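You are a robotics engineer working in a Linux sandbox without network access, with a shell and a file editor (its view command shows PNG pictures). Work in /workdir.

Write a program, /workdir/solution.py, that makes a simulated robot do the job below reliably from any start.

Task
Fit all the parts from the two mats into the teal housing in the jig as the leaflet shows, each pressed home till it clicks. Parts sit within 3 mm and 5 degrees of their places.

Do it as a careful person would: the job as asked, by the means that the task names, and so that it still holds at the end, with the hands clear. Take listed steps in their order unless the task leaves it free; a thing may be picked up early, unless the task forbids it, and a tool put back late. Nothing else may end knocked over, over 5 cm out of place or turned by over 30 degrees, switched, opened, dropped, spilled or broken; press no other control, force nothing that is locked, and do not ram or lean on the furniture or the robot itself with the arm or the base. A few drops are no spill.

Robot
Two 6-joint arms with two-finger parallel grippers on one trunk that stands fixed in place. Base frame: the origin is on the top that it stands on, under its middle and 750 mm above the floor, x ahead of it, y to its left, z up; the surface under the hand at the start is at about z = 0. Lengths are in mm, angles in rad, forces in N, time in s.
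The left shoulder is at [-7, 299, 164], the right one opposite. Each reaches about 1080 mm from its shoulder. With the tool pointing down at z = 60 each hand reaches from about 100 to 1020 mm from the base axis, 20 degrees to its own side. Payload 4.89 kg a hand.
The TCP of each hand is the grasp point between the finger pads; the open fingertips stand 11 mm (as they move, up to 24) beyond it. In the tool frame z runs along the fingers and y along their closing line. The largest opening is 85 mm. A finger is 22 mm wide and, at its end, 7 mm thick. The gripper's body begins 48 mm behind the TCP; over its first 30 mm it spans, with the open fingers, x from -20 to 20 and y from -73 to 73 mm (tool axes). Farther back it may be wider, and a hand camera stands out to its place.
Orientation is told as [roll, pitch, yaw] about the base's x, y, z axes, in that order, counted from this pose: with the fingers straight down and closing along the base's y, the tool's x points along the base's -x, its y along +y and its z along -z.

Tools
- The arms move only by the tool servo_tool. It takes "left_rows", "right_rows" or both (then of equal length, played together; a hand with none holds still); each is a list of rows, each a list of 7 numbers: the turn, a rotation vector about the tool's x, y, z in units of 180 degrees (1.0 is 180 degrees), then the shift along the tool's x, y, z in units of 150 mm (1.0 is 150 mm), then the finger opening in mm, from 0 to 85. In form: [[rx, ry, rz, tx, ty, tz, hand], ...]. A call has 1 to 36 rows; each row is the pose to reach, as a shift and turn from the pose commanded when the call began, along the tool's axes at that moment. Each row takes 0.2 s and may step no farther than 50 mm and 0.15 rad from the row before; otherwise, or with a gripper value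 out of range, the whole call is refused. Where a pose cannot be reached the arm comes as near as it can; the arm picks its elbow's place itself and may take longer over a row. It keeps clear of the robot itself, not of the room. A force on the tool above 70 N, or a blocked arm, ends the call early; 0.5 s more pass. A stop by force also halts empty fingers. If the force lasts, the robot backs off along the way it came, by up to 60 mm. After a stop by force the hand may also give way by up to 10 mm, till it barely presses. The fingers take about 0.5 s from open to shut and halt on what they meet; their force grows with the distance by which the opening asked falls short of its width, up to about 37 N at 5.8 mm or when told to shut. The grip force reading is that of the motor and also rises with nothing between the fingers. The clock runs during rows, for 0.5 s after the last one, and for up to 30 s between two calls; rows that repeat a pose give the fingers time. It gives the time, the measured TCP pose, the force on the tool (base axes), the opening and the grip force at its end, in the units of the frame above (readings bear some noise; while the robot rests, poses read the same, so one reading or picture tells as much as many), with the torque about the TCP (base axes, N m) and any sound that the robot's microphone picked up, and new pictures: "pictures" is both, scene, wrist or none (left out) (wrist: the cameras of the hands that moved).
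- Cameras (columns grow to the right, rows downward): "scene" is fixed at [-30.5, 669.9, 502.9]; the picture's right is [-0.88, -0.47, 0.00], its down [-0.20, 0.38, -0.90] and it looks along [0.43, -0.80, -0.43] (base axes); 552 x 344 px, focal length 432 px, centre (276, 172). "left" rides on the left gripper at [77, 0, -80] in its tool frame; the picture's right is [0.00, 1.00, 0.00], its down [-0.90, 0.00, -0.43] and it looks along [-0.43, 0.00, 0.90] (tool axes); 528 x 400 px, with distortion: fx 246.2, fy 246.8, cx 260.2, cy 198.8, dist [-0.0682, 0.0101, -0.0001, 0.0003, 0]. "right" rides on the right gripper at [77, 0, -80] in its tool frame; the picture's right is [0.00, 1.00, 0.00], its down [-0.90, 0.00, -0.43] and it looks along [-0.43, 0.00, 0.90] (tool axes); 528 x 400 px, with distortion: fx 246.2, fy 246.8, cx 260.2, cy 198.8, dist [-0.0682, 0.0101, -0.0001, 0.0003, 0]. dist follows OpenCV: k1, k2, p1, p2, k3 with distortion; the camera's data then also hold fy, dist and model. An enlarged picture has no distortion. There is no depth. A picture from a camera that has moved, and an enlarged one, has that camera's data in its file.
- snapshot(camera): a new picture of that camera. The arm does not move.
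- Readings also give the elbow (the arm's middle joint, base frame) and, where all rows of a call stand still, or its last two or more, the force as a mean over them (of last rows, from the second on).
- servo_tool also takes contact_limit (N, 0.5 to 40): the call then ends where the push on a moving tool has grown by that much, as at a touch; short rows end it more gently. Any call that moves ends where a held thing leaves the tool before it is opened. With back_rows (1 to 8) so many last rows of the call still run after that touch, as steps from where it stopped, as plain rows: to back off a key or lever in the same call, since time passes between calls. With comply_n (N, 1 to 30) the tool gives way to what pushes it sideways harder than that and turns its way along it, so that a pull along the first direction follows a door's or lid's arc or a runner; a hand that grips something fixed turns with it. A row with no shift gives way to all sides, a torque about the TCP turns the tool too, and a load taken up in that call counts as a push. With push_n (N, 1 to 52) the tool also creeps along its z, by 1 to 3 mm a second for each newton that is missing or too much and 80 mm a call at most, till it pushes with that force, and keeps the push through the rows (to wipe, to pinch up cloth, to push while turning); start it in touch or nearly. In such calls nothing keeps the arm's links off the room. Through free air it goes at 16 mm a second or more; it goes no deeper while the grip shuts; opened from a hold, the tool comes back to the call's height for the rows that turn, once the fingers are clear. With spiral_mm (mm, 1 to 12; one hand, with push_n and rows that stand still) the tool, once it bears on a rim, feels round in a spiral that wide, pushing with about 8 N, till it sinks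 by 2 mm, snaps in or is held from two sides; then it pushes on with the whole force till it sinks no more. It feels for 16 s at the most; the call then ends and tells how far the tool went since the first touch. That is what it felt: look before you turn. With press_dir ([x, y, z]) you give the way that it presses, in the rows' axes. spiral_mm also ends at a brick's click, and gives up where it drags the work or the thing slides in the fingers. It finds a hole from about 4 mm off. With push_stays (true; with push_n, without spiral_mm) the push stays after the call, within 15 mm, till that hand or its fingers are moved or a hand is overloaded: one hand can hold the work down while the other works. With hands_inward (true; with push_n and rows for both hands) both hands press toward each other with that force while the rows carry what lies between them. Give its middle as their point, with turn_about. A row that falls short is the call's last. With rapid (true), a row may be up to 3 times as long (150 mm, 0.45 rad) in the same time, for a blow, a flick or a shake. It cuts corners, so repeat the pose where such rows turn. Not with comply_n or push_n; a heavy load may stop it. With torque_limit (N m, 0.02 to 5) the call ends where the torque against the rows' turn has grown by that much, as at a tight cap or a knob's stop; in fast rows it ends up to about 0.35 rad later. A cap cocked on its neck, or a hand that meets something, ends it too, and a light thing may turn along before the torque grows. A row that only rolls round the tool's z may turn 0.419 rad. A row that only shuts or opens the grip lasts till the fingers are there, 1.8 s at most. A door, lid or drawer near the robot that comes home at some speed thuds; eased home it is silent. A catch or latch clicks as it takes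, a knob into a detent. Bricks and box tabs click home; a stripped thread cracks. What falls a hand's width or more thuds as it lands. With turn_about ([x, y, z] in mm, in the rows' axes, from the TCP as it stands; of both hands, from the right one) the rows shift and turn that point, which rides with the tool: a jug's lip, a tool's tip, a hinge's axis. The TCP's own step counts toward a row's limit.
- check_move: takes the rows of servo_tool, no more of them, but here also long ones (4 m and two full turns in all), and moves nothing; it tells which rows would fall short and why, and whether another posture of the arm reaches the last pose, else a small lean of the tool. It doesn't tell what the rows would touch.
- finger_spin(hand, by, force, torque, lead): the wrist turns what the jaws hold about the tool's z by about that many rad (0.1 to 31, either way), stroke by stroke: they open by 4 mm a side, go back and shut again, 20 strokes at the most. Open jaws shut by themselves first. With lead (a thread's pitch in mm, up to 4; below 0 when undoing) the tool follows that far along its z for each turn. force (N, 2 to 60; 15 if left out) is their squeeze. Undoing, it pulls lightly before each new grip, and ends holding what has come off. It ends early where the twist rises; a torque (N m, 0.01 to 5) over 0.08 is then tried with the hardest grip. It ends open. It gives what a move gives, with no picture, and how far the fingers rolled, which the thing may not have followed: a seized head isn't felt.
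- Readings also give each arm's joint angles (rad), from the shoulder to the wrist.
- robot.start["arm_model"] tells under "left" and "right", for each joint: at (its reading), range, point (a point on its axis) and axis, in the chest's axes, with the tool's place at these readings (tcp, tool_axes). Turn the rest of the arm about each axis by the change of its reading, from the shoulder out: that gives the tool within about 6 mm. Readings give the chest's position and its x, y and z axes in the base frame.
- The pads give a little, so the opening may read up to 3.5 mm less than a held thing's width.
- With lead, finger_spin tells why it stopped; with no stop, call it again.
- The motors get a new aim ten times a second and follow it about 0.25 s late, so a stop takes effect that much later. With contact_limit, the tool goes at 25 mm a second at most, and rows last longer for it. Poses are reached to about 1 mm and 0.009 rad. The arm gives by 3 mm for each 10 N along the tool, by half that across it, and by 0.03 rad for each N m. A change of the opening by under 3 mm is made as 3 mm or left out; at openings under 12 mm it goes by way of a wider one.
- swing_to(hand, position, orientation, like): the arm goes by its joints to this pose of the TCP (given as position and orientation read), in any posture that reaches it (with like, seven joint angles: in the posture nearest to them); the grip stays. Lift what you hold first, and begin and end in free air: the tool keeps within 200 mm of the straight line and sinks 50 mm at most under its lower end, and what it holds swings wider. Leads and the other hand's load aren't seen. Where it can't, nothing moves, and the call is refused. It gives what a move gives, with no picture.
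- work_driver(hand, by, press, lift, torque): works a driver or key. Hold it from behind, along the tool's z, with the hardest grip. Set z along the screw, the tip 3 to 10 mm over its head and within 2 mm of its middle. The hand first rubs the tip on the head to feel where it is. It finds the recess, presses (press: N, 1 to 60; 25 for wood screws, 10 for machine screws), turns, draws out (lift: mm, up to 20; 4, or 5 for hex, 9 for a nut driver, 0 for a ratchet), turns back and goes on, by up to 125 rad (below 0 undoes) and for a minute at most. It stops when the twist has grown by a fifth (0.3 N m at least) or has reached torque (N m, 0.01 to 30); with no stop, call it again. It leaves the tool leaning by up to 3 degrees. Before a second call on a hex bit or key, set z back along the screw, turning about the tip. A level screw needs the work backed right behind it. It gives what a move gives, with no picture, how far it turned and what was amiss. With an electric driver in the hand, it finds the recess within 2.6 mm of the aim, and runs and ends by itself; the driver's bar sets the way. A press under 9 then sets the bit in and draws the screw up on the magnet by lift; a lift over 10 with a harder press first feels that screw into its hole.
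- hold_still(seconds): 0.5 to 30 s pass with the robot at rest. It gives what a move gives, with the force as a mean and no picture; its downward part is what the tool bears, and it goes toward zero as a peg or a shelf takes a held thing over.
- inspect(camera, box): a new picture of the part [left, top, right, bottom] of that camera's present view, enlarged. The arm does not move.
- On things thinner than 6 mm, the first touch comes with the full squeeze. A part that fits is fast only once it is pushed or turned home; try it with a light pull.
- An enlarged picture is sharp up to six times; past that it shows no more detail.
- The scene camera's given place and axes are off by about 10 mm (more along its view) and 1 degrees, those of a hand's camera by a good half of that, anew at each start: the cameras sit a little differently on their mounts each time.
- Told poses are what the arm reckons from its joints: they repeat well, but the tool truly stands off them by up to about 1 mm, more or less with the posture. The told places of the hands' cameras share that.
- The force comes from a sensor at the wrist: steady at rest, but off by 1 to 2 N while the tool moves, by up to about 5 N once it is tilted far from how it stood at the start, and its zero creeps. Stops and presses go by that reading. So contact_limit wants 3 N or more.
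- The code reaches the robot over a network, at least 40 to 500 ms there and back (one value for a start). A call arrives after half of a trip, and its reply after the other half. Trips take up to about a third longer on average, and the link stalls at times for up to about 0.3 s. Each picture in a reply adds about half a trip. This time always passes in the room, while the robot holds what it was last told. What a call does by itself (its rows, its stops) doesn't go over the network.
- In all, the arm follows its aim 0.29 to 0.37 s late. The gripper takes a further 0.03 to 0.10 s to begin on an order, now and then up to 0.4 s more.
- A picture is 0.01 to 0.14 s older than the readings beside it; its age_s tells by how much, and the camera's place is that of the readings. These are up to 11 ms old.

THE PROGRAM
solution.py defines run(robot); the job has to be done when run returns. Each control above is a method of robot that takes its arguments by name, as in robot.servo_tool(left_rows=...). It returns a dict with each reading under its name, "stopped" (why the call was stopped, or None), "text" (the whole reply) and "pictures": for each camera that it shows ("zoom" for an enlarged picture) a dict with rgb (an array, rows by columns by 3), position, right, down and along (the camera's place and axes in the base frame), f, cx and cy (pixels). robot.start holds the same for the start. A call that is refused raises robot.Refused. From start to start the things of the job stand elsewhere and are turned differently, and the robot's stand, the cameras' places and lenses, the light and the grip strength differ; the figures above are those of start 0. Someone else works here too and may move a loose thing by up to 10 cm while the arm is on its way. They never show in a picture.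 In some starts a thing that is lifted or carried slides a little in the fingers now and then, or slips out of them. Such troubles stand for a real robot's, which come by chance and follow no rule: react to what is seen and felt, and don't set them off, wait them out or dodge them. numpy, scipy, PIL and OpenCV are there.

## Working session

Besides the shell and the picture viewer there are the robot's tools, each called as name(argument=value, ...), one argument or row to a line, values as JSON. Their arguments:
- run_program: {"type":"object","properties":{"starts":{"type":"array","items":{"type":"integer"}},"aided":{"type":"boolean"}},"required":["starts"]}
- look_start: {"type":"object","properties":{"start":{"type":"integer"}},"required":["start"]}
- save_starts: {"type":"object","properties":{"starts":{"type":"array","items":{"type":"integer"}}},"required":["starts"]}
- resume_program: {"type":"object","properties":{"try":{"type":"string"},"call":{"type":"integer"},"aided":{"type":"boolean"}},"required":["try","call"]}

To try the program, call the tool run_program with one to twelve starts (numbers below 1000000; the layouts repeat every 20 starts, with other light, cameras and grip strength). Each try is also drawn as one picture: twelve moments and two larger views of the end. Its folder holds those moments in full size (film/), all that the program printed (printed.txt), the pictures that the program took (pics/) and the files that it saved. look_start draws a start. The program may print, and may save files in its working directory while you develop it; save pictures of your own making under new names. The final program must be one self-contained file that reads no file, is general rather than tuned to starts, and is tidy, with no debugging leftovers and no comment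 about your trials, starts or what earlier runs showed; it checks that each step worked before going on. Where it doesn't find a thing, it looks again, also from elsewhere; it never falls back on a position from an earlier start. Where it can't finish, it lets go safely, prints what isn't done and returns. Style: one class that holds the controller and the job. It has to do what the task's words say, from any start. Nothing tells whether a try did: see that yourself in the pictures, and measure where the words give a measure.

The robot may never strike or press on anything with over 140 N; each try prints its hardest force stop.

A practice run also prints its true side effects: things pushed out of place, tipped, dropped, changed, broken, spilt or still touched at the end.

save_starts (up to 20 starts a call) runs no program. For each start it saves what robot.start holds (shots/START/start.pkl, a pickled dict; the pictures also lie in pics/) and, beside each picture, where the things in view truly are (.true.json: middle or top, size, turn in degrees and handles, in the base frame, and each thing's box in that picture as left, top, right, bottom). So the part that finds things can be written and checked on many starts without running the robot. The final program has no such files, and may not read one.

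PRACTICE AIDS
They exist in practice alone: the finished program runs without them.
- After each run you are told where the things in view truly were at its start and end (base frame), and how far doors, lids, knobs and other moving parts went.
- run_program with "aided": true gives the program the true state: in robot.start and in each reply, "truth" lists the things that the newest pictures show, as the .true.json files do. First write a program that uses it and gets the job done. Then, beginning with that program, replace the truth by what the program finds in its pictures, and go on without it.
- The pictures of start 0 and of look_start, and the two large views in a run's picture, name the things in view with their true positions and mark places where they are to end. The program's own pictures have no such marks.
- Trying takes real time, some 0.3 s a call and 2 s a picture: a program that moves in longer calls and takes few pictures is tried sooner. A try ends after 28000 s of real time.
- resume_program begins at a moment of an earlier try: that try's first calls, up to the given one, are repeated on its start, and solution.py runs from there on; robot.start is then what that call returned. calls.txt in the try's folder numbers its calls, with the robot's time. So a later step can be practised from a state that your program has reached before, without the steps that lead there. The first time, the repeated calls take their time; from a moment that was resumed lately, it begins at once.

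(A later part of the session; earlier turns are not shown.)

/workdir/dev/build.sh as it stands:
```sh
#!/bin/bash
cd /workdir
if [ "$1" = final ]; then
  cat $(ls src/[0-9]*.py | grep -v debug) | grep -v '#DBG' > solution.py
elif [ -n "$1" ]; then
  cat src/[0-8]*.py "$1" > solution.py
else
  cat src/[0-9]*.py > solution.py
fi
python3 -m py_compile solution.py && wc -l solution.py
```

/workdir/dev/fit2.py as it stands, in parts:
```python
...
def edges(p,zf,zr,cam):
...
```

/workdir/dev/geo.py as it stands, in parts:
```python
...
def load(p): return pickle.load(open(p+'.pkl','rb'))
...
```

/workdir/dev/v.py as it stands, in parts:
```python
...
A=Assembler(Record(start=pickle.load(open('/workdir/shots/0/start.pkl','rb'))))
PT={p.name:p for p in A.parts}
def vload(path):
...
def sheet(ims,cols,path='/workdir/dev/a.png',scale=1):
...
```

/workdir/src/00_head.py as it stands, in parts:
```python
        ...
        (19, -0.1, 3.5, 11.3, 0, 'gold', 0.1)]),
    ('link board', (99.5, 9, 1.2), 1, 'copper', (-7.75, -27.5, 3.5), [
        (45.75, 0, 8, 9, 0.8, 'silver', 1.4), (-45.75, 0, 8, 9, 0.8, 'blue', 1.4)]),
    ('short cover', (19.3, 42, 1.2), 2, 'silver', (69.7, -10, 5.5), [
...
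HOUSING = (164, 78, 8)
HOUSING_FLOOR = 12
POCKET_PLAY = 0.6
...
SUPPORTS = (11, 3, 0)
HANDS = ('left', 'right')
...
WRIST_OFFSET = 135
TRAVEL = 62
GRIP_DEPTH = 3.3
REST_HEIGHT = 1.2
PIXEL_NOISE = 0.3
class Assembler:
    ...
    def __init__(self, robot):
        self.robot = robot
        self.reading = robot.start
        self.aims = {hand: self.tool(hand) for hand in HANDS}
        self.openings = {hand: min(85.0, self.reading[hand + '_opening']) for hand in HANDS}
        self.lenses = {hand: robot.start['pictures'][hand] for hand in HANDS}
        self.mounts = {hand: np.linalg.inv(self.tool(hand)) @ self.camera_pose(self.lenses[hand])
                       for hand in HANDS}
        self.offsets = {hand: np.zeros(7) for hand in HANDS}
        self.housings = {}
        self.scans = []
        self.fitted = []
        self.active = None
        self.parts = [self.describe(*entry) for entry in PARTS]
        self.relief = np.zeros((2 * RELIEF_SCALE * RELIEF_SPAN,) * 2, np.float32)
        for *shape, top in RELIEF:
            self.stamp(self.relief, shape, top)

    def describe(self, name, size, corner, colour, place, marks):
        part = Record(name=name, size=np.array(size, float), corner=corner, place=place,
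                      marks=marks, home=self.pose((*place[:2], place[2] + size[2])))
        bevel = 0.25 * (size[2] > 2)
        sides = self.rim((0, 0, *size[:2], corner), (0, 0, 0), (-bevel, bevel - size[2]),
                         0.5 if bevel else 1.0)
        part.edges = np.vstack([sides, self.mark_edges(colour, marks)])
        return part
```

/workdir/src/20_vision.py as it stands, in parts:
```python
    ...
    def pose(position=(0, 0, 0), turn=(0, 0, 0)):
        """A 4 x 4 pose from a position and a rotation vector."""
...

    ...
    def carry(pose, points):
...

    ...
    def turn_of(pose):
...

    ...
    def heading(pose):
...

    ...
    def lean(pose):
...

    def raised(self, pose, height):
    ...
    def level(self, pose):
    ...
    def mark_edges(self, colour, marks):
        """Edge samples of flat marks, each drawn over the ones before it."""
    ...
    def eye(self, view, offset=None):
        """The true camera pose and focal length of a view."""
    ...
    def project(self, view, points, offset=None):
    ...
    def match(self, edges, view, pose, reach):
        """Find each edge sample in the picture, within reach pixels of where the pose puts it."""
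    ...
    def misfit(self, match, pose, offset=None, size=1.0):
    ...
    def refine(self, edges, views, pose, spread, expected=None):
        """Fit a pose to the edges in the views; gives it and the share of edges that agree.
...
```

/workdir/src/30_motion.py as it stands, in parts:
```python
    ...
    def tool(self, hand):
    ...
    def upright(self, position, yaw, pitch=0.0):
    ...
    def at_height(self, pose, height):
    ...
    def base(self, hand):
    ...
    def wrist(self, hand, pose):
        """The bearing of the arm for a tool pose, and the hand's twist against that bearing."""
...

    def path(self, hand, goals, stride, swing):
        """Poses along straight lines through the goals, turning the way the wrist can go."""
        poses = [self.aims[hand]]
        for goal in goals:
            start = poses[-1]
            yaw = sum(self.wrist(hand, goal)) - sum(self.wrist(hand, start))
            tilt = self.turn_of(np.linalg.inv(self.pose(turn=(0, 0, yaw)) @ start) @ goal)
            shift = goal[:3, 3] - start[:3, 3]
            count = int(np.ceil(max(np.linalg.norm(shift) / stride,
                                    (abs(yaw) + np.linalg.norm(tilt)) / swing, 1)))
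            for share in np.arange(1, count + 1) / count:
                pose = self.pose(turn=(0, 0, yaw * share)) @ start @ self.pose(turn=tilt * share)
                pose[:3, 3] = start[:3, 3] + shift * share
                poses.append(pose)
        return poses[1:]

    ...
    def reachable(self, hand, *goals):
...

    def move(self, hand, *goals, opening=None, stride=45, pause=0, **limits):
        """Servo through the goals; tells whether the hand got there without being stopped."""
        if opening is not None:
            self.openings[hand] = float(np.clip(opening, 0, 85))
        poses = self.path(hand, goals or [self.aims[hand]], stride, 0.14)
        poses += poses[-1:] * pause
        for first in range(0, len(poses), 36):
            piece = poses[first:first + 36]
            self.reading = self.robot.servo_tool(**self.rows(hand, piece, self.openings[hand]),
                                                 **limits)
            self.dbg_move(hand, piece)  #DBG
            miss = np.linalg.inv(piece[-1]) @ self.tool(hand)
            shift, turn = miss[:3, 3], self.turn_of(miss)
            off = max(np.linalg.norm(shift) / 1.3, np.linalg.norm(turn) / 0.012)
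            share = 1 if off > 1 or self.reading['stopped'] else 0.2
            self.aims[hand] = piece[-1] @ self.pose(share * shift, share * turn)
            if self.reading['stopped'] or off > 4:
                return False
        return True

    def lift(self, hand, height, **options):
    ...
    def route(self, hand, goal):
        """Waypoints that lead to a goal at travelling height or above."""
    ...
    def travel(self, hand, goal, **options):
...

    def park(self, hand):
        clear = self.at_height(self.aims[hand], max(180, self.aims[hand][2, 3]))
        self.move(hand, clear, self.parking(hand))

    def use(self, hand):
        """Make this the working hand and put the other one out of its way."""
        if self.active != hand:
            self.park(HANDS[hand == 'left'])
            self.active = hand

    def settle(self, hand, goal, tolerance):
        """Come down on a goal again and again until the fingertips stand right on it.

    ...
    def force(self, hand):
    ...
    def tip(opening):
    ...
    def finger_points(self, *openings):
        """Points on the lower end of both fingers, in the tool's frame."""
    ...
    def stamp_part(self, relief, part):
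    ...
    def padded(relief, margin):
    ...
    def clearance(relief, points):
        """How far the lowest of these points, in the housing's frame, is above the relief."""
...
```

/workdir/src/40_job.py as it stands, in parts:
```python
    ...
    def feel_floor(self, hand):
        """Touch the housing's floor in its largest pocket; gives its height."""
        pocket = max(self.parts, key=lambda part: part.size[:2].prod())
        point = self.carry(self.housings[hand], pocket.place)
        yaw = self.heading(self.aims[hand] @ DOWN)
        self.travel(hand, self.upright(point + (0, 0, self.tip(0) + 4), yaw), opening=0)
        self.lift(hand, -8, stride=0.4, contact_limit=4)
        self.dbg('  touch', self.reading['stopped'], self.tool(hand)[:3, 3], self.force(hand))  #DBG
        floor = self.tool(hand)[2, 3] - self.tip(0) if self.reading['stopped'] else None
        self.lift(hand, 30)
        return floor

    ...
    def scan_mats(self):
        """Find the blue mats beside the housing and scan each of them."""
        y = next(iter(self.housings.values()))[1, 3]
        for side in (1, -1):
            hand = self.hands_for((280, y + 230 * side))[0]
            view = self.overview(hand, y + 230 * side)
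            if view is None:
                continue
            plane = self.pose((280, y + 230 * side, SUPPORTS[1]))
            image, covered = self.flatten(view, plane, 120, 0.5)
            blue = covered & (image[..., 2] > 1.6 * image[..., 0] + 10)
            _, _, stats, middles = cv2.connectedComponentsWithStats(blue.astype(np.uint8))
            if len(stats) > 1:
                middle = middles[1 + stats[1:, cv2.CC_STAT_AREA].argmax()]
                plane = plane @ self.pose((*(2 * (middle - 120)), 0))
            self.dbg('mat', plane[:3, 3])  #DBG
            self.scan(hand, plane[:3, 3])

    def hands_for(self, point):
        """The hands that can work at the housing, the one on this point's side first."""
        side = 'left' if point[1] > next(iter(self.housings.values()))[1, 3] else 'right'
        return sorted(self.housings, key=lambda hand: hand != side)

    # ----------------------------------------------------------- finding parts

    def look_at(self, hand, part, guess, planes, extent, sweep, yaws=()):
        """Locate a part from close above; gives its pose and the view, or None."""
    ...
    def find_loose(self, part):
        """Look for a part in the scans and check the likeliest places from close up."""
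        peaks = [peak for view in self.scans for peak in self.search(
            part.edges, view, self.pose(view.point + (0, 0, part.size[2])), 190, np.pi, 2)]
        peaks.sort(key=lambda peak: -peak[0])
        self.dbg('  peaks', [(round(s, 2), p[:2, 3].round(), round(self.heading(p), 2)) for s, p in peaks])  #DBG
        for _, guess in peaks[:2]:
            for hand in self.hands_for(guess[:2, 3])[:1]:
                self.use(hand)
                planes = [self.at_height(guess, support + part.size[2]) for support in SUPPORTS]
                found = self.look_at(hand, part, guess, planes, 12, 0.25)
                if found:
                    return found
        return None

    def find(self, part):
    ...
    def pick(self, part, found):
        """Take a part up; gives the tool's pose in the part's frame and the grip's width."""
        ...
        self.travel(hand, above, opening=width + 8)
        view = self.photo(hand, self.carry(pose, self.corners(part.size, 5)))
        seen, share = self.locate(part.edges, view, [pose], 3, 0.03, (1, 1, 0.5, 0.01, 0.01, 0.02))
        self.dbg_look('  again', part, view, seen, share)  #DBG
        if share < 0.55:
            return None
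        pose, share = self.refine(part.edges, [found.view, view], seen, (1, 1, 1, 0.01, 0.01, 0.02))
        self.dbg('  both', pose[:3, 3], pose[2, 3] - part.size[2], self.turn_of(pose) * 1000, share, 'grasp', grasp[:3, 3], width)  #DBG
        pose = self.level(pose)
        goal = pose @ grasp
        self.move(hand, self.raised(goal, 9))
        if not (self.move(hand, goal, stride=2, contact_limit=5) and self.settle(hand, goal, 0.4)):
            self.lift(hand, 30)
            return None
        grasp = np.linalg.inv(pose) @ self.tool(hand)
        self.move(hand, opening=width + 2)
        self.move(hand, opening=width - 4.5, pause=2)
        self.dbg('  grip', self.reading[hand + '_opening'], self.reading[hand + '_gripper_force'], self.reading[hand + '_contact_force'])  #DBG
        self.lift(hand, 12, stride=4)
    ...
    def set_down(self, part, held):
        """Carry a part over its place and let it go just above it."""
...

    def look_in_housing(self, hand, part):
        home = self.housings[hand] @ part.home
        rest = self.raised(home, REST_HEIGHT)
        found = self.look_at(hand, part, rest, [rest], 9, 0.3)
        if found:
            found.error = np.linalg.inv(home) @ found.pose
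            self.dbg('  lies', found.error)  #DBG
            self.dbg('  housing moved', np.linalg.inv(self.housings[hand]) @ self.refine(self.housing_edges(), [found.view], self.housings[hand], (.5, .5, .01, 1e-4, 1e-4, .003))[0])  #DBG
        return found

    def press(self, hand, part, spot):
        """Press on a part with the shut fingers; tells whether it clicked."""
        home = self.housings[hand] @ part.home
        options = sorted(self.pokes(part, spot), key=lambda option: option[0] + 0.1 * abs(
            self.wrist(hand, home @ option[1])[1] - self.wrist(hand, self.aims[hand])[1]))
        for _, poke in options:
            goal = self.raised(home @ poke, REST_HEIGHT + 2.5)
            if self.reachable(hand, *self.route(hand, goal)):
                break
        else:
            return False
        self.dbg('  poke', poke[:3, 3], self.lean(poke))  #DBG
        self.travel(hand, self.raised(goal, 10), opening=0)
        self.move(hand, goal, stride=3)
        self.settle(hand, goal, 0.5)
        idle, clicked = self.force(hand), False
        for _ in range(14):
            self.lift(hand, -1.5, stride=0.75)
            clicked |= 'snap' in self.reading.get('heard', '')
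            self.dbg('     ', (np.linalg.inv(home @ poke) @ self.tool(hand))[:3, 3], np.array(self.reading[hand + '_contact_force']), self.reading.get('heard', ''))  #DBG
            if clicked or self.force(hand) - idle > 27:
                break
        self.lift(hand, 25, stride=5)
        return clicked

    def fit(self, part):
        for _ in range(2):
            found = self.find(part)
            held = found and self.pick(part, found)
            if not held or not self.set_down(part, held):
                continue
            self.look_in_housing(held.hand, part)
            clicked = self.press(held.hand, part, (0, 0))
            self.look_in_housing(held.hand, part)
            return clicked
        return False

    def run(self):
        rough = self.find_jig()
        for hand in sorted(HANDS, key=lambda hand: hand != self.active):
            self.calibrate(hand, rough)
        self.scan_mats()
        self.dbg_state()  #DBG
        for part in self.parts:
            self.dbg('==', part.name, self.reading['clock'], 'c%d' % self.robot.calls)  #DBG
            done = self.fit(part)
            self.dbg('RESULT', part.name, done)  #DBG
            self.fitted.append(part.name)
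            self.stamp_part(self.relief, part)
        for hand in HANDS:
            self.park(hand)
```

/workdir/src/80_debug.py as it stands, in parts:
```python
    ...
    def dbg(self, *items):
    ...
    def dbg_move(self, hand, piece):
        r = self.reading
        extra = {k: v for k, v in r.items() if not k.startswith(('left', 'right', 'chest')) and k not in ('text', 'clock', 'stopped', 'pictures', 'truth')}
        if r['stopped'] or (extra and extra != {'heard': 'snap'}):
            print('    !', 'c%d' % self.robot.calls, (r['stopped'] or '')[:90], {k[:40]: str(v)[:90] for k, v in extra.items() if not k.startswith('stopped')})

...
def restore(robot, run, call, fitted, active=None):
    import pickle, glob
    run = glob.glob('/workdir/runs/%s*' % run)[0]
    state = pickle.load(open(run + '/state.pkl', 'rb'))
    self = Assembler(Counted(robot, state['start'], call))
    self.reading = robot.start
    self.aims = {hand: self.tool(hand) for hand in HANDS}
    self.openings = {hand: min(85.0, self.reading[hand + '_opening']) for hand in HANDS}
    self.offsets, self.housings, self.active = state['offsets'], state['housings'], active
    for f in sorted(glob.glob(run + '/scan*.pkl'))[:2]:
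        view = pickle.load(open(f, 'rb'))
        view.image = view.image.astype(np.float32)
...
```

View /workdir/dev/a.png

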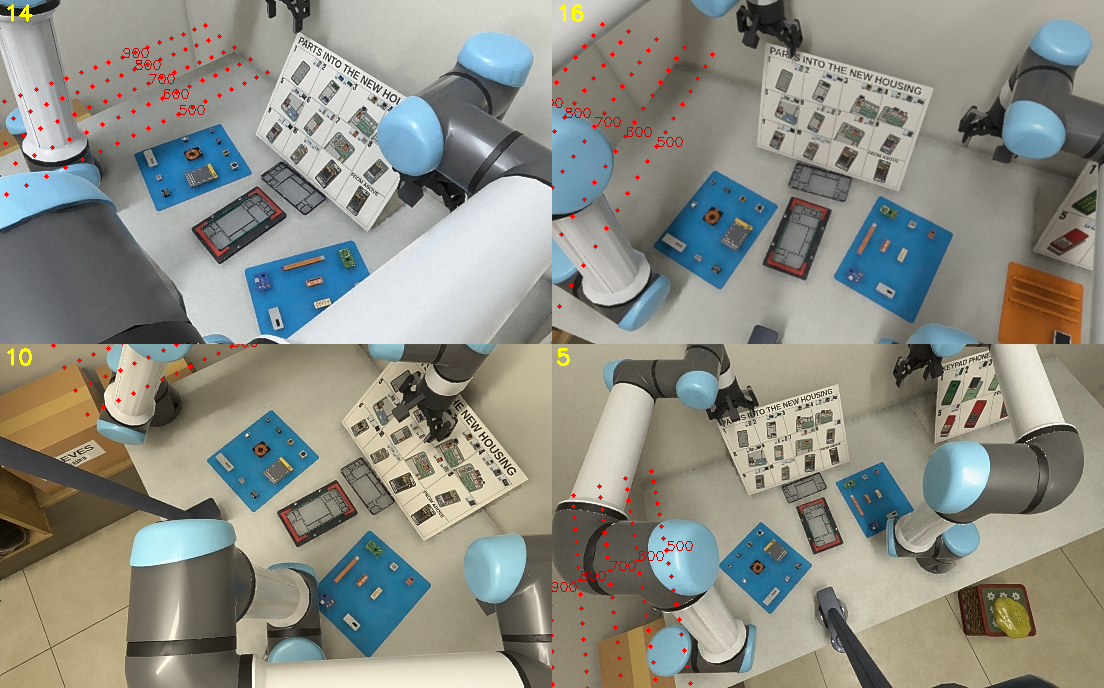

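```bash
cd /workdir && python3 - <<'EOF'
import cv2,numpy as np,json
def cam(n):
    c=json.load(open(f'shots/{n}/pics/000_scene.json')); return c,np.array([c['right'],c['down'],c['along']]),np.array(c['position'])
def ray(n,u,v):
    c,R,p=cam(n); return p,R.T@np.array([(u-c['cx'])/c['f'],(v-c['cy'])/c['f'],1])
def onz(n,u,v,z):
    p,d=ray(n,u,v); return (p+d*(z-p[2])/d[2]).round()
print('16 table corner',onz(16,128,62,0),'far edge',onz(16,450,140,0))
print('14 table corner',onz(14,232,54,0))
for uv in ((45,22),(91,105)):
    p,d=ray(16,*uv); print([ (x,round(p[1]+d[1]*(x-p[0])/d[0])) for x in (720,760,800)])
for n in range(20): print(n,cam(n)[2])
ims=[cv2.resize(cv2.imread(f'shots/{n}/pics/000_scene.png'),None,fx=1.25,fy=1.25) for n in (9,2,11,13)]
cv2.imwrite('dev/a.png',np.vstack([np.hstack(ims[:2]),np.hstack(ims[2:])]))
EOF
```

```text
16 table corner [691. 583.   0.] far edge [ 734. -405.    0.]
14 table corner [718. 670.   0.]
[(720, 873), (760, 931), (800, 990)]
[(720, 929), (760, 990), (800, 1052)]
0 [-30.5 669.9 502.9]
1 [ 95.1 706.4 410.5]
2 [  12.1 -368.4  851.7]
3 [ 29.4 596.5 448.1]
4 [ 38.4 667.1 482. ]
5 [ -46.    44.5 1025.2]
6 [ 11.2 803.5 525.2]
7 [ 21.4 670.6 595.6]
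8 [ 78.2 814.9 390. ]
9 [ 110.  -951.1  394.2]
10 [  75.8 -336.7  991.2]
11 [-91.5   6.7 829.7]
12 [ 40.2 631.7 640.6]
13 [  93.4   56.3 1060.1]
14 [  39.3 -428.6  817. ]
15 [-320.4 1135.1  332.8]
16 [  31.4 -130.6  974.8]
17 [ 61.5 631.8 593.3]
18 [ 35.  659.3 642.5]
19 [103.2 753.4 656.7]
```

View /workdir/dev/a.png

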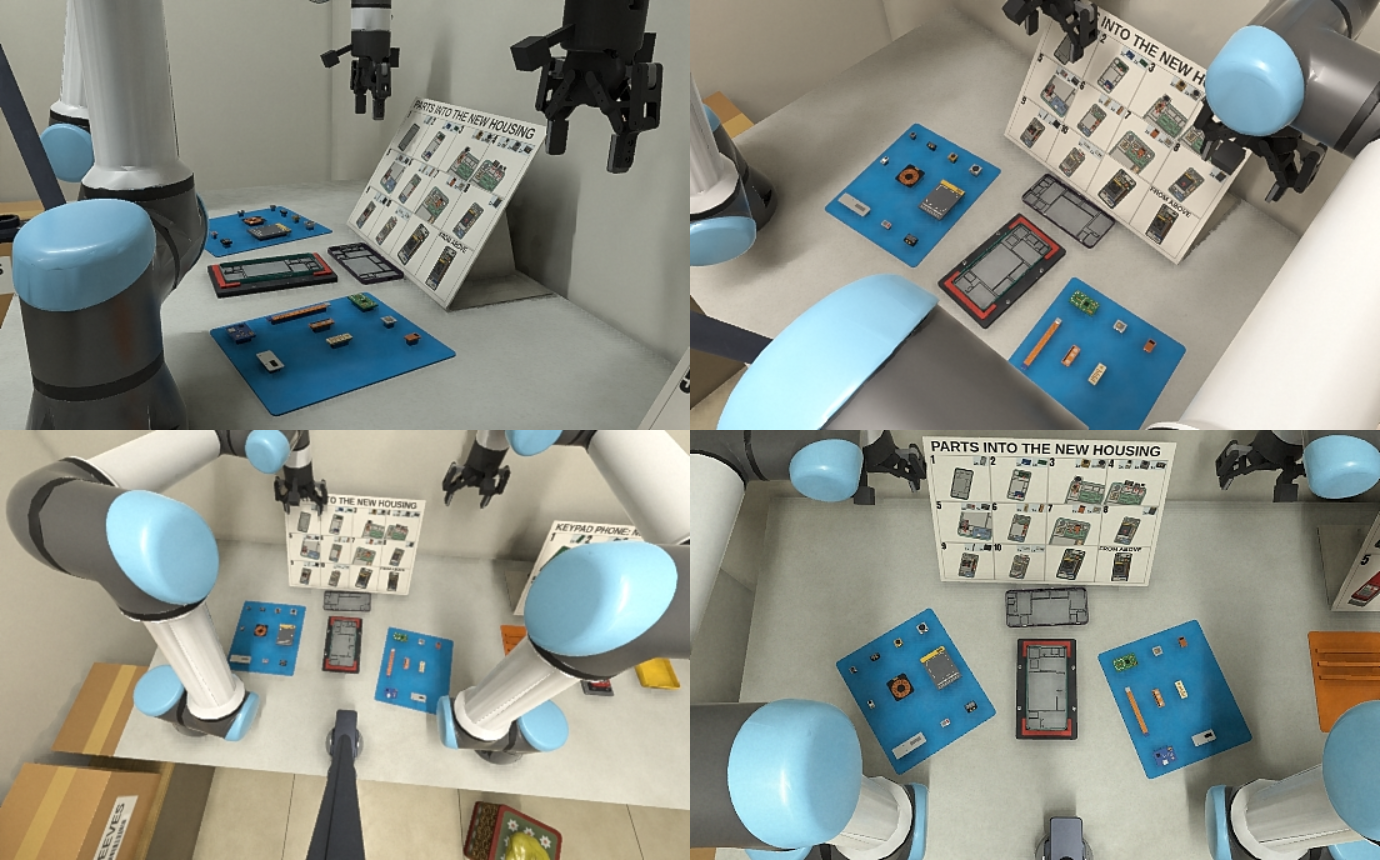

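```bash
cd /workdir && cat > dev/e2.py <<'EOF'

def run(robot):
    self, P = restore(robot, '013', 162, 0, 'right')
    hand, part = 'right', P['mainboard']
    home = self.housings[hand] @ part.home
    for it in range(2):
        found = self.look_in_housing(hand, part)
        if it and abs(self.heading(found.error)) < 0.02: break
        op = 24
        rel = self.upright((0, 0, self.tip(op)), 0)
        goal = self.level(found.pose) @ rel
        self.travel(hand, self.raised(goal, 10), opening=op)
        self.move(hand, self.raised(goal, 1.5), stride=3)
        def show(t): self.dbg(t, np.linalg.inv(home @ rel) @ self.tool(hand), np.array(self.reading[hand + '_contact_force']), self.reading[hand + '_opening'], self.reading.get('heard'), self.reading['clock'])
        show('above')
        self.move(hand, pause=4, push_n=3)
        show('touch')
        print(self.reading['text'][:300])
        shift = home @ np.linalg.inv(self.level(found.pose))
        target = self.at_height(shift @ self.aims[hand], self.aims[hand][2, 3])
        poses = [self.pose(turn=(0,0,0))]
        start = self.aims[hand]
        step = np.linalg.inv(start) @ target
        rows = [start @ self.pose(step[:3, 3] * s, self.turn_of(step) * s) for s in (.2, .4, .6, .8, 1)]
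        self.move(hand, *rows, pause=1, push_n=3)
        show('dragged')
        self.lift(hand, 15, stride=4)
    self.press(hand, part, (0, 0))
    self.look_in_housing(hand, part)
EOF
dev/build.sh dev/e2.py
```

```text
1017 solution.py
```

resume_program(
  try="013_start0",
  call=162,
)

```text
start 0: the program ran to its end; ended at 182 s after 25 calls; force stops 0; side effects: none; picture: runs/018_start0/film.png
truly, at the start (base frame, mm): main camera middle [362.0, 87.0, 15.0], turned -91.0 degrees; wide-angle camera middle [362.0, 141.0, 14.0], turned -91.0 degrees; earpiece speaker middle [363.0, 193.0, 14.0], turned -91.0 degrees; selfie camera middle [363.0, 241.0, 14.0], turned -91.0 degrees; headphone socket middle [285.0, 244.0, 14.0], turned -91.0 degrees; mainboard middle [388.0, -229.0, 13.0], turned -88.0 degrees; battery pack middle [274.0, 98.0, 14.0], turned -91.0 degrees; side key module middle [304.0, -264.0, 13.0], turned -88.0 degrees; aerial module middle [306.0, -312.0, 13.0], turned -88.0 degrees; buzzer motor middle [178.0, 145.0, 13.0], turned -91.0 degrees; loudspeaker middle [178.0, 89.0, 14.0], turned -91.0 degrees; charging board middle [198.0, -237.0, 14.0], turned -88.0 degrees; card reader middle [391.0, -296.0, 12.0], turned -88.0 degrees; shield can middle [393.0, -350.0, 12.0], turned -88.0 degrees; charging coil middle [285.0, 182.0, 12.0], turned -91.0 degrees; link board middle [292.0, -217.0, 12.0], turned -88.0 degrees
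truly, at the end (base frame, mm): selfie camera middle [363.0, 241.0, 14.0], turned -91.0 degrees; mainboard middle [354.0, -81.0, 13.0], turned -91.0 degrees; loudspeaker middle [178.0, 89.0, 14.0], turned -91.0 degrees; charging board middle [198.0, -237.0, 14.0], turned -88.0 degrees; link board middle [292.0, -217.0, 12.0], turned -88.0 degrees; short cover plate middle [208.0, -318.0, 12.0], turned -88.0 degrees; scuffed housing middle [473.0, -70.0, 5.0], turned 3.0 degrees; teal housing middle [308.0, -70.0, 15.0], turned -90.0 degrees; leaflet middle [614.0, -70.0, 133.0], turned -90.0 degrees; parts mat middle [299.0, -296.0, 6.0], turned -88.0 degrees; parts mat middle [270.0, 160.0, 6.0], turned -91.0 degrees
  look #1 c165 1.00 [352.83 -79.98  17.4 ] deg[-0.2  0.1  5. ]
  lies [-0.34  0.3   1.84] deg[-0.2  0.   4.8]
  housing moved [-0.03  0.29 -0.  ] deg[0.  0.  0.1]
above [ 0.48  0.29 -3.43] deg[-0.1 -0.3 -4.9] [0.  0.5 0.9] 24.00 None 158.20
touch [ 0.48  0.19 -2.03] deg[-0.1 -0.3 -4.9] [0.  0.9 3.5] 24.00 None 160.00
clock: 160.0
left_position: [388.8, 646.2, 322.3]
left_orientation: [0.0, -0.002, 0.604]
left_contact_force: [-0.7, -0.4, 0.2]
left_mean force: [-0.53, -0.44, -0.02]
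left_moment: [0.06, -0.1, 0.0]
left_opening: 0.0
left_gripper_force: 29.5
left_joint angles: [-0.944, -0.276, 0.0, 1.869, 1.593, 1.571
dragged [ 0.18  0.49 -1.13] deg[-0.   0.1 -0. ] [0.4 0.6 3.4] 24.00 None 162.00
  look #2 c173 0.98 [353.34 -80.    16.65] deg[ 0.   0.6 -0.7]
  lies [0.17 0.29 1.09] deg[ 0.   0.6 -0.8]
  housing moved [0.08 0.31 0.  ] deg[-0.  -0.   0.1]
  poke [ 0.   0.  23.6] 0.00
   settle 1 [0.28 0.18 0.03]
      [-0.12  0.09 -2.63] [0.4 0.9 0.5] 
      [-0.22 -0.01 -1.53] [0.7 0.4 0.9] 
      [-0.32  0.09 -1.23] [-0.2  0.   6. ] 
      [-0.42  0.09 -1.03] [-0.9 -0.5  8.9] 
      [-0.72 -0.12 -0.93] [-1.4 -0.9 11.4] 
      [-0.72  0.08  0.37] [-2.1 -1.  15.2] snap
  look #3 c187 0.96 [353.58 -80.25  15.49] deg[ 0.2  0.3 -0.6]
  lies [ 0.41  0.03 -0.08] deg[ 0.1  0.3 -0.7]
  housing moved [0.33 0.1  0.  ] deg[-0. -0. -0.]
```

```bash
cd /workdir && cat runs/018*/printed.txt | cut -c1-300
```

```text
  look #1 c165 1.00 [352.83 -79.98  17.4 ] deg[-0.2  0.1  5. ]
  lies [-0.34  0.3   1.84] deg[-0.2  0.   4.8]
  housing moved [-0.03  0.29 -0.  ] deg[0.  0.  0.1]
above [ 0.48  0.29 -3.43] deg[-0.1 -0.3 -4.9] [0.  0.5 0.9] 24.00 None 158.20
touch [ 0.48  0.19 -2.03] deg[-0.1 -0.3 -4.9] [0.  0.9 3.5] 24.00 None 160.00
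clock: 160.0
left_position: [388.8, 646.2, 322.3]
left_orientation: [0.0, -0.002, 0.604]
left_contact_force: [-0.7, -0.4, 0.2]
left_mean force: [-0.53, -0.44, -0.02]
left_moment: [0.06, -0.1, 0.0]
left_opening: 0.0
left_gripper_force: 29.5
left_joint angles: [-0.944, -0.276, 0.0, 1.869, 1.593, 1.571
dragged [ 0.18  0.49 -1.13] deg[-0.   0.1 -0. ] [0.4 0.6 3.4] 24.00 None 162.00
  look #2 c173 0.98 [353.34 -80.    16.65] deg[ 0.   0.6 -0.7]
  lies [0.17 0.29 1.09] deg[ 0.   0.6 -0.8]
  housing moved [0.08 0.31 0.  ] deg[-0.  -0.   0.1]
  poke [ 0.   0.  23.6] 0.00
   settle 1 [0.28 0.18 0.03]
      [-0.12  0.09 -2.63] [0.4 0.9 0.5] 
      [-0.22 -0.01 -1.53] [0.7 0.4 0.9] 
      [-0.32  0.09 -1.23] [-0.2  0.   6. ] 
      [-0.42  0.09 -1.03] [-0.9 -0.5  8.9] 
      [-0.72 -0.12 -0.93] [-1.4 -0.9 11.4] 
      [-0.72  0.08  0.37] [-2.1 -1.  15.2] snap
  look #3 c187 0.96 [353.58 -80.25  15.49] deg[ 0.2  0.3 -0.6]
  lies [ 0.41  0.03 -0.08] deg[ 0.1  0.3 -0.7]
  housing moved [0.33 0.1  0.  ] deg[-0. -0. -0.]
```

```bash
cd /workdir && grep -ho '"name": "link board"[^}]*}' shots/0/pics/*.true.json | head -1; python3 - <<'EOF'
exec(open('dev/v.py').read())
ims=[]
for n in (101,102,103,104):
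    v=vload('runs/013_start0/v%03d.pkl'%n)
    for x in (45,-45):
        c=A.project(v,A.carry(v.pose,[[x,0,0]]))[0].astype(int)
        im=np.pad(v.rgb[...,::-1],((60,60),(60,60),(0,0)))[c[1]+15:c[1]+105,c[0]+15:c[0]+105]
        ims.append(cv2.resize(im[::-1,::-1],None,fx=3.5,fy=3.5,interpolation=cv2.INTER_CUBIC))
sheet(ims,4)
EOF
```

```text
"name": "link board", "centre": [292.0, -217.0, 12.0], "size": [9.0, 99.0, 3.0], "yaw": -88.0, "tilt": 0, "foot_top_z": [11.0, 14.0], "box": [48, -11, 76, 48]}
```

View /workdir/dev/a.png

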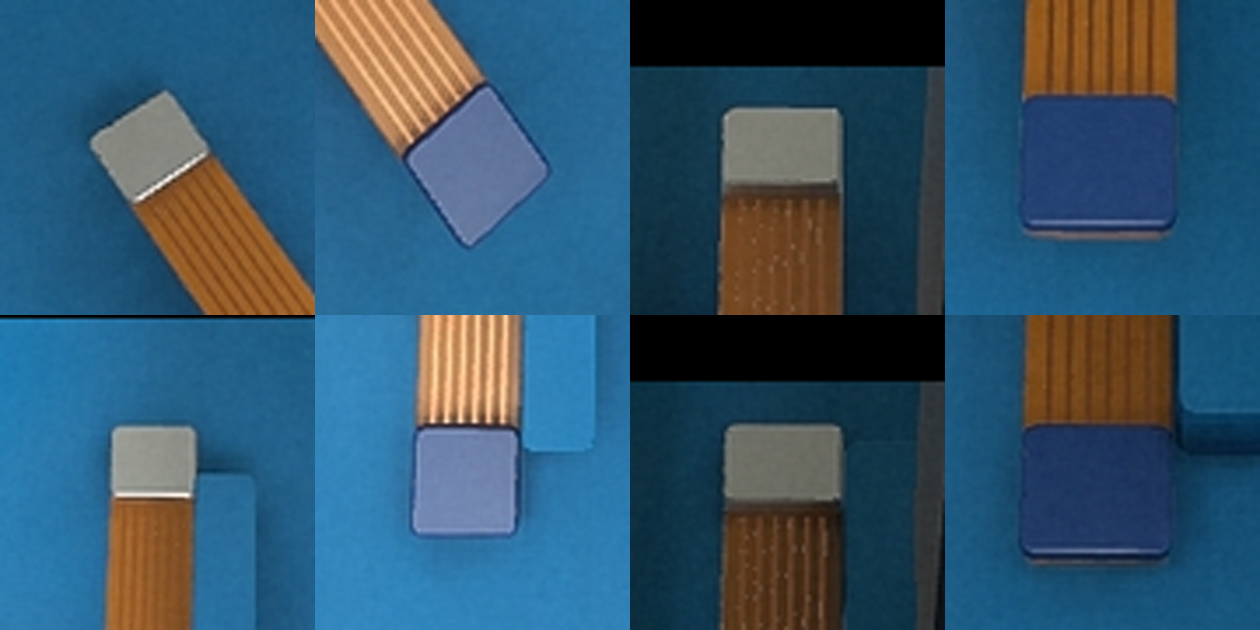

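```bash
cd /workdir && cat > dev/ed.py <<'EOF'
def sub(path, old, new, count=1):
    path='/workdir/src/'+path
    s=open(path).read()
    assert s.count(old)>=1, ('missing', old[:80])
    assert count!=1 or s.count(old)==1, ('ambiguous', old[:80])
    open(path,'w').write(s.replace(old,new))
def method(path, name, text):
    """replace a whole method (with decorators) by text ('' deletes it)"""
    import re
    path='/workdir/src/'+path
    L=open(path).read().split('\n')
    i=[k for k,l in enumerate(L) if l.startswith('    def %s('%name)]
    assert len(i)==1,(name,i)
    a=b=i[0]
    while L[a-1].startswith('    @'): a-=1
    b+=1
    while b<len(L) and (L[b].startswith('        ') or L[b]==''): b+=1
    L[a:b]=(text.strip('\n').split('\n')+['']) if text else []
    open(path,'w').write('\n'.join(L))
EOF
python3 - <<'EOF'
exec(open('/workdir/dev/ed.py').read())
sub('00_head.py','HOUSING_FLOOR = 12','HOUSING_FLOOR = 11.5')
sub('00_head.py','TRAVEL = 62\nGRIP_DEPTH = 3.3','BLIND_RADIUS = 250\nTRAVEL = 56\nGRIP_DEPTH = 3.8')
sub('00_head.py',"        self.active = None\n","        self.active = None\n        self.parked = set()\n")
sub('00_head.py',"""        part.edges = np.vstack([sides, self.mark_edges(colour, marks)])
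""","""        for x, y, length, width, _, _, height in marks:
            under = np.all(2 * np.abs(sides[:, :2] - (x, y)) < (length + 0.1, width + 0.1), axis=1)
            sides[under, 2] += height
        inner = self.mark_edges(colour, marks)
        inner = inner[np.all(2 * np.abs(inner[:, :2]) < part.size[:2] - 0.1, axis=1)]
        part.edges = np.vstack([sides, inner])
""")
method('30_motion.py','parking','''
    def tucked(self, hand, swing):
        """A high pose close to the arm's own axis, swung outward from straight ahead."""
        side = 1 if hand == 'left' else -1
        turn = self.pose((*self.base(hand), 0), (0, 0, side * swing))
        return turn @ self.upright((140, -side * WRIST_OFFSET, 680), 0)
''')
method('30_motion.py','park','''
    def park(self, hand):
        """Swing an arm round to the back, which also takes its shoulder out of the way."""
        if hand not in self.parked:
            self.lift(hand, max(0, 180 - self.aims[hand][2, 3]))
            self.move(hand, *(self.tucked(hand, swing) for swing in np.linspace(0, 2.85, 22)))
            self.parked.add(hand)
''')
method('30_motion.py','use','''
    def use(self, hand):
        """Make this the working hand and put the other one out of its way."""
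        self.park(HANDS[hand == 'left'])
        if hand in self.parked:
            self.move(hand, *(self.tucked(hand, swing) for swing in np.linspace(2.85, 0, 22)))
            self.parked.remove(hand)
''')
sub('00_head.py',"        self.active = None\n","")
sub('40_job.py',"key=lambda hand: hand != self.active","key=lambda hand: hand in self.parked")
sub('80_debug.py',"self.offsets, self.housings, self.active = state['offsets'], state['housings'], active","self.offsets, self.housings = state['offsets'], state['housings']\n    self.parked = {h for h in HANDS if self.aims[h][2, 3] > 600 and self.aims[h][0, 3] < 100}")
method('30_motion.py','pokes','''
    def pokes(self, part, lying, spot=(0, 0), openings=(0,)):
        """Ways to put the fingertips on a part and on nothing else, where it lies and at home.

        Each is a cost, the tool's pose in the part's frame and the opening.
        """
        others, own = self.padded(self.relief, 1.0) + 0.4, np.zeros_like(self.relief)
        self.stamp_part(own, part)
        others[own > 0] = 0
        own = self.padded(own, 1.0)
        shifts = sorted((shift for shift in product(range(-4, 5), repeat=2)
                         if np.all(np.abs(shift) <= part.size[:2] / 5)), key=np.linalg.norm)
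        options = []
        for opening, quarter, pitch in product(openings, range(4), PITCHES):
            if opening and (pitch or opening > part.size[1 - quarter % 2] - 10):
                continue
            fingers = self.finger_points(opening)
            turned = self.upright((0, 0, 0), quarter * np.pi / 2, pitch)
            turned = turned @ self.pose((11 * np.sign(pitch), 0, -self.tip(opening)))
            for shift in shifts:
                poke = self.pose((*np.add(spot, shift), 0)) @ turned
                if all(self.clearance(relief, self.carry(pose @ poke, fingers)) > -0.05 for
                       relief, pose in ((others, part.home), (own, part.home), (others, lying))):
                    cost = 10 * abs(pitch) + 0.6 * np.linalg.norm(shift) - 0.1 * opening
                    options.append((cost, poke, opening))
                    break
        return options
''')
sub('00_head.py','REST_HEIGHT = 1.2','PITCHES = (0, 0.15, -0.15, 0.3, -0.3, 0.45, -0.45)\nREST_HEIGHT = 1.2')
method('40_job.py','hands_for','''
    def hands_for(self, point):
        """The hands that can work at the housing, the best one for this point first."""
        side = 'left' if point[1] > next(iter(self.housings.values()))[1, 3] else 'right'
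        return sorted(self.housings, key=lambda hand: (
            np.linalg.norm(point[:2] - self.base(hand)) < BLIND_RADIUS, hand != side))
''')
sub('40_job.py',"hand = self.hands_for((280, y + 230 * side))[0]","hand = self.hands_for(np.array([330, y + 230 * side]))[0]")
sub('40_job.py',"""        pose = self.level(pose)
        goal = pose @ grasp
""","""        tops = np.add(SUPPORTS, part.size[2] + self.housings[hand][2, 3] - HOUSING_FLOOR)
        rise = tops[np.abs(tops - pose[2, 3]).argmin()] - pose[2, 3]
        pose = self.raised(self.level(pose), 0.6 * rise * (abs(rise) < 2))
        goal = pose @ grasp
""")
method('40_job.py','look_in_housing','''
    def look_in_housing(self, hand, part):
        """Locate a part at or near its place, with its error and its corners' distance from home."""
        home = self.housings[hand] @ part.home
        rest = self.raised(home, REST_HEIGHT)
        found = self.look_at(hand, part, rest, [rest], 9, 0.3)
        if found:
            found.error = np.linalg.inv(home) @ found.pose
            corners = self.corners(part.size)
            found.miss = np.linalg.norm((self.carry(found.error, corners) - corners)[:, :2], axis=1).max()
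            self.dbg('  lies', found.error, 'miss', found.miss)  #DBG
        return found

    def hover(self, hand, pose, options):
        """Bring the fingertips over a part by the easiest poke; gives the tool's goal on it."""
        twist = self.wrist(hand, self.aims[hand])[1]
        for _, poke, opening in sorted(options, key=lambda option: option[0] + 0.1 * abs(
                self.wrist(hand, pose @ option[1])[1] - twist)):
            goal = pose @ poke
            if self.reachable(hand, *self.route(hand, goal)):
                self.dbg('  poke', poke[:3, 3], self.lean(poke), opening)  #DBG
                return goal if self.travel(hand, self.raised(goal, 12), opening=opening) else None
        return None

    def slide(self, part, found, wiggle):
        """Slide a part that lies askew into its place under the lightly pressing fingertips."""
        hand, pose = found.hand, self.level(found.pose)
        home = self.housings[hand] @ part.home
        goal = self.hover(hand, pose, self.pokes(part, part.home @ self.level(found.error),
                                                 openings=(0, 12, 24, 36)))
        if goal is None:
            return
        self.move(hand, self.raised(goal, 2 + 12 * self.lean(found.pose)), stride=3, contact_limit=4)
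        self.move(hand, pause=4, push_n=3)
        start = np.linalg.inv(pose) @ self.aims[hand]
        home = self.at_height(self.level(home), pose[2, 3])
        ring = [(np.cos(angle), np.sin(angle), 0) for angle in np.arange(7) * np.pi / 3]
        sway = 2 / np.linalg.norm(part.size[:2])
        shifts = [self.pose(wiggle * np.array(step), (0, 0, wiggle * sway * (-1) ** index))
                  for index, step in enumerate(ring if wiggle else [])]
        self.move(hand, *(home @ shift @ start for shift in (np.eye(4), *shifts, np.eye(4))),
                  stride=1.5, swing=0.02, pause=1, push_n=3)
        self.dbg('  slid', np.linalg.inv(home @ start) @ self.tool(hand), np.array(self.reading[hand + '_contact_force']), self.reading.get('heard', ''))  #DBG
        self.lift(hand, 15, stride=4)
''')
sub('30_motion.py',"stride=45, pause=0, **limits","stride=45, swing=0.14, pause=0, **limits")
sub('30_motion.py',"stride, 0.14)","stride, swing)")
method('40_job.py','press','''
    def press(self, hand, part, spot):
        """Press on a part with the shut fingers; tells whether it clicked."""
        home = self.housings[hand] @ part.home
        goal = self.hover(hand, home, self.pokes(part, part.home, spot))
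        if goal is None:
            return False
        above = self.raised(goal, REST_HEIGHT + 2.5)
        self.move(hand, above, stride=3)
        self.settle(hand, above, 0.5)
        idle, clicked = self.force(hand), False
        trace = []  #DBG
        for _ in range(14):
            self.lift(hand, -1.5, stride=0.75)
            clicked |= 'snap' in self.reading.get('heard', '')
            trace.append('%.1f:%.0f%s' % (self.tool(hand)[2, 3] - goal[2, 3], self.force(hand) - idle, self.reading.get('heard', '')))  #DBG
            if clicked or self.force(hand) - idle > 27:
                break
        self.dbg('  press', *trace, 'c%d' % self.robot.calls)  #DBG
        self.lift(hand, 25, stride=5)
        return clicked

    def seat(self, hand, part):
        """Set right a part that lies at its place and press it home; tells whether it clicked."""
        tolerance, wiggle = 1.4, 0
        for attempt in range(7):
            found = self.look_in_housing(hand, part)
            if not found:
                return False
            if found.miss > tolerance or wiggle:
                self.slide(part, found, wiggle)
                tolerance += 0.3
                if not wiggle:
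                    continue
            if self.press(hand, part, (0, 0)):
                self.look_in_housing(hand, part)
                return True
            wiggle = 1.0
        return False
''')
method('40_job.py','fit','''
    def fit(self, part):
        for _ in range(3):
            found = self.find(part)
            held = found and self.pick(part, found)
            if held and self.set_down(part, held):
                return self.seat(held.hand, part)
        return False
''')
sub('40_job.py',"""        for hand in HANDS:
            self.park(hand)""","""        for hand in HANDS:
            self.park(hand)""")
sub('40_job.py',"[(round(s, 2), p[:2, 3].round(), round(self.heading(p), 2)) for s, p in peaks]","*['%.2f(%d,%d)' % (s, *p[:2, 3]) for s, p in peaks[:3]]")
sub('40_job.py',"self.dbg('  touch', self.reading['stopped'], ","self.dbg('  touch', ")
sub('80_debug.py',"(r['stopped'] or '')[:90]","(r['stopped'] or '')[:75]")
EOF
dev/build.sh && python3 - <<'EOF'
exec(open('/workdir/dev/v.py').read())
p=PT['link board']
for a,b,z in ((101,102,11),(103,104,3)):
    vs=[vload('/workdir/runs/013_start0/v%03d.pkl'%n) for n in (a,b)]
    for v in vs:
        pose,sh=A.refine(p.edges,[v],v.pose,(3,3,0.7,.02,.02,.1)); pose,sh=A.refine(p.edges,[v],pose,(3,3,0.7,.02,.02,.1)); print(pose[:3,3],A.turn_of(pose)*57,sh)
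    pose,sh=A.refine(p.edges,vs,pose,(1,1,1,.01,.01,.02)); print('both',pose[:3,3],pose[2,3]-1.2-z,A.turn_of(pose)*57,sh)
    ms=[A.match(p.edges,v,pose,3) for v in vs]
    for m,v in zip(ms,vs):
        r=A.misfit(m,pose)/m.weights; e=p.edges[m.good]
        sc=v.focal/np.linalg.norm(v.camera[:3,3]-A.carry(pose,m.points),axis=1)
        for nm,sel in (('+end',(e[:,0]>49)&(e[:,4]>.5)),('-end',(e[:,0]<-49)&(e[:,4]<-.5)),('+in',(abs(e[:,0]-41.75)<.1)&(e[:,4]<-.5)),('-in',(abs(e[:,0]+41.75)<.1)&(e[:,4]>.5)),('+y',e[:,5]>.5),('-y',e[:,5]<-.5)):
            print(nm,sel.sum(),'%.2f'%np.median(-r[sel]/sc[sel]) if sel.any() else '',end=' | ')
        print()
EOF
```

```text
1060 solution.py
[ 290.29 -216.38   10.5 ] [-2.29 -2.97  2.63] 0.8636363636363636
[ 291.04 -215.88   12.49] [0.09 0.4  2.56] 0.8863636363636364
both [ 290.72 -216.     12.93] 0.7287339281703815 [-0.66  0.34  2.41] 0.7272727272727273
+end 5 -0.47 | -end 5 -0.82 | +in 5 -0.02 | -in 5 0.26 | +y 12 -0.32 | -y 12 0.17 | 
+end 5 -0.18 | -end 5 -0.24 | +in 3 -0.25 | -in 5 0.13 | +y 12 0.13 | -y 12 -0.04 | 
[ 290.47 -207.91    2.18] [ 2.15 -3.26  2.32] 0.8863636363636364
[ 290.65 -208.64    6.95] [-0.11  2.57  2.58] 0.8409090909090909
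both [ 291.06 -208.5     5.71] 1.5108937984245143 [0.04 1.37 2.42] 0.45454545454545453
+end 5 -0.54 | -end 5 -0.95 | +in 5 0.15 | -in 5 0.32 | +y 12 0.39 | -y 12 -0.60 | 
+end 5 -0.20 | -end 5 -0.24 | +in 5 -0.16 | -in 0  | +y 12 -0.07 | -y 12 0.13 | 
```

```bash
cd /workdir && python3 - <<'EOF'
exec(open('/workdir/dev/v.py').read())
V=[[vload('/workdir/runs/013_start0/v%03d.pkl'%n) for n in ab] for ab in ((101,102),(103,104))]
res=[]
for L,c,h,t in product((98.5,99,99.4),(7.6,8),(1.0,1.4,1.8),(0.8,1.2)):
    x=L/2-c/2
    p=A.describe('l',(L,9,t),1,'copper',(0,0,0),[(x,0,c,9,.8,'silver',h),(-x,0,c,9,.8,'blue',h)])
    tot=0;out=[]
    for vs,z in zip(V,(11.5,3.5)):
        pose=A.at_height(A.level(vs[1].pose),z+t)
        for _ in range(2): pose,sh=A.refine(p.edges,vs,pose,(1,1,.3,.002,.002,.02),A.at_height(A.level(pose),z+t))
        r=np.concatenate([A.misfit(A.match(p.edges,v,pose,3),pose) for v in vs]); tot+=np.mean(np.log1p(r**2)); out+=[round(pose[2,3]-t-z,2),round(sh,2)]
    res.append((round(tot,2),L,c,h,t,*map(float,out)))
for r in sorted(res)[:8]: print(r)
EOF
```

```text
(np.float64(2.29), 98.5, 7.6, 1.4, 1.2, 0.38, 0.89, 0.18, 0.5)
(np.float64(2.32), 98.5, 7.6, 1.4, 0.8, 0.73, 0.91, 0.58, 0.52)
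(np.float64(2.46), 98.5, 7.6, 1.8, 0.8, 0.4, 0.89, 0.18, 0.52)
(np.float64(2.5), 98.5, 7.6, 1.8, 1.2, -0.06, 0.86, -0.13, 0.52)
(np.float64(2.68), 99, 8, 1.0, 0.8, 0.87, 0.82, 0.56, 0.5)
(np.float64(2.8), 99, 8, 1.0, 1.2, 0.49, 0.77, 0.36, 0.48)
(np.float64(2.8), 99.4, 8, 1.4, 0.8, 0.44, 0.75, 0.21, 0.3)
(np.float64(2.86), 98.5, 7.6, 1.0, 0.8, 1.12, 0.93, 1.22, 0.52)
```

```bash
cd /workdir && python3 - <<'EOF'
exec(open('/workdir/dev/ed.py').read())
sub('00_head.py',"(99.5, 9, 1.2)","(98.6, 9, 1.2)")
sub('00_head.py',"(45.75, 0, 8, 9, 0.8, 'silver', 1.4), (-45.75, 0, 8, 9, 0.8, 'blue', 1.4)","(45.5, 0, 7.6, 9, 0.8, 'silver', 1.5), (-45.5, 0, 7.6, 9, 0.8, 'blue', 1.5)")
EOF
dev/build.sh; cat > dev/brief.sh <<'EOF'
#!/bin/bash
# compact log: dev/brief.sh <run prefix> [from-part regex]
f=$(ls -d /workdir/runs/$1*)/printed.txt
grep -v -e '  cal ' -e 'settle [0-5] ' -e '  peaks' -e ' again #' -e 'lower .* None' -e '  look #' -e 'release' $f | sed -e 's/  */ /g' | cut -c1-150 | sed -n "/${2:-.}/,\$p"
EOF
chmod +x dev/brief.sh
```

```text
1060 solution.py
```

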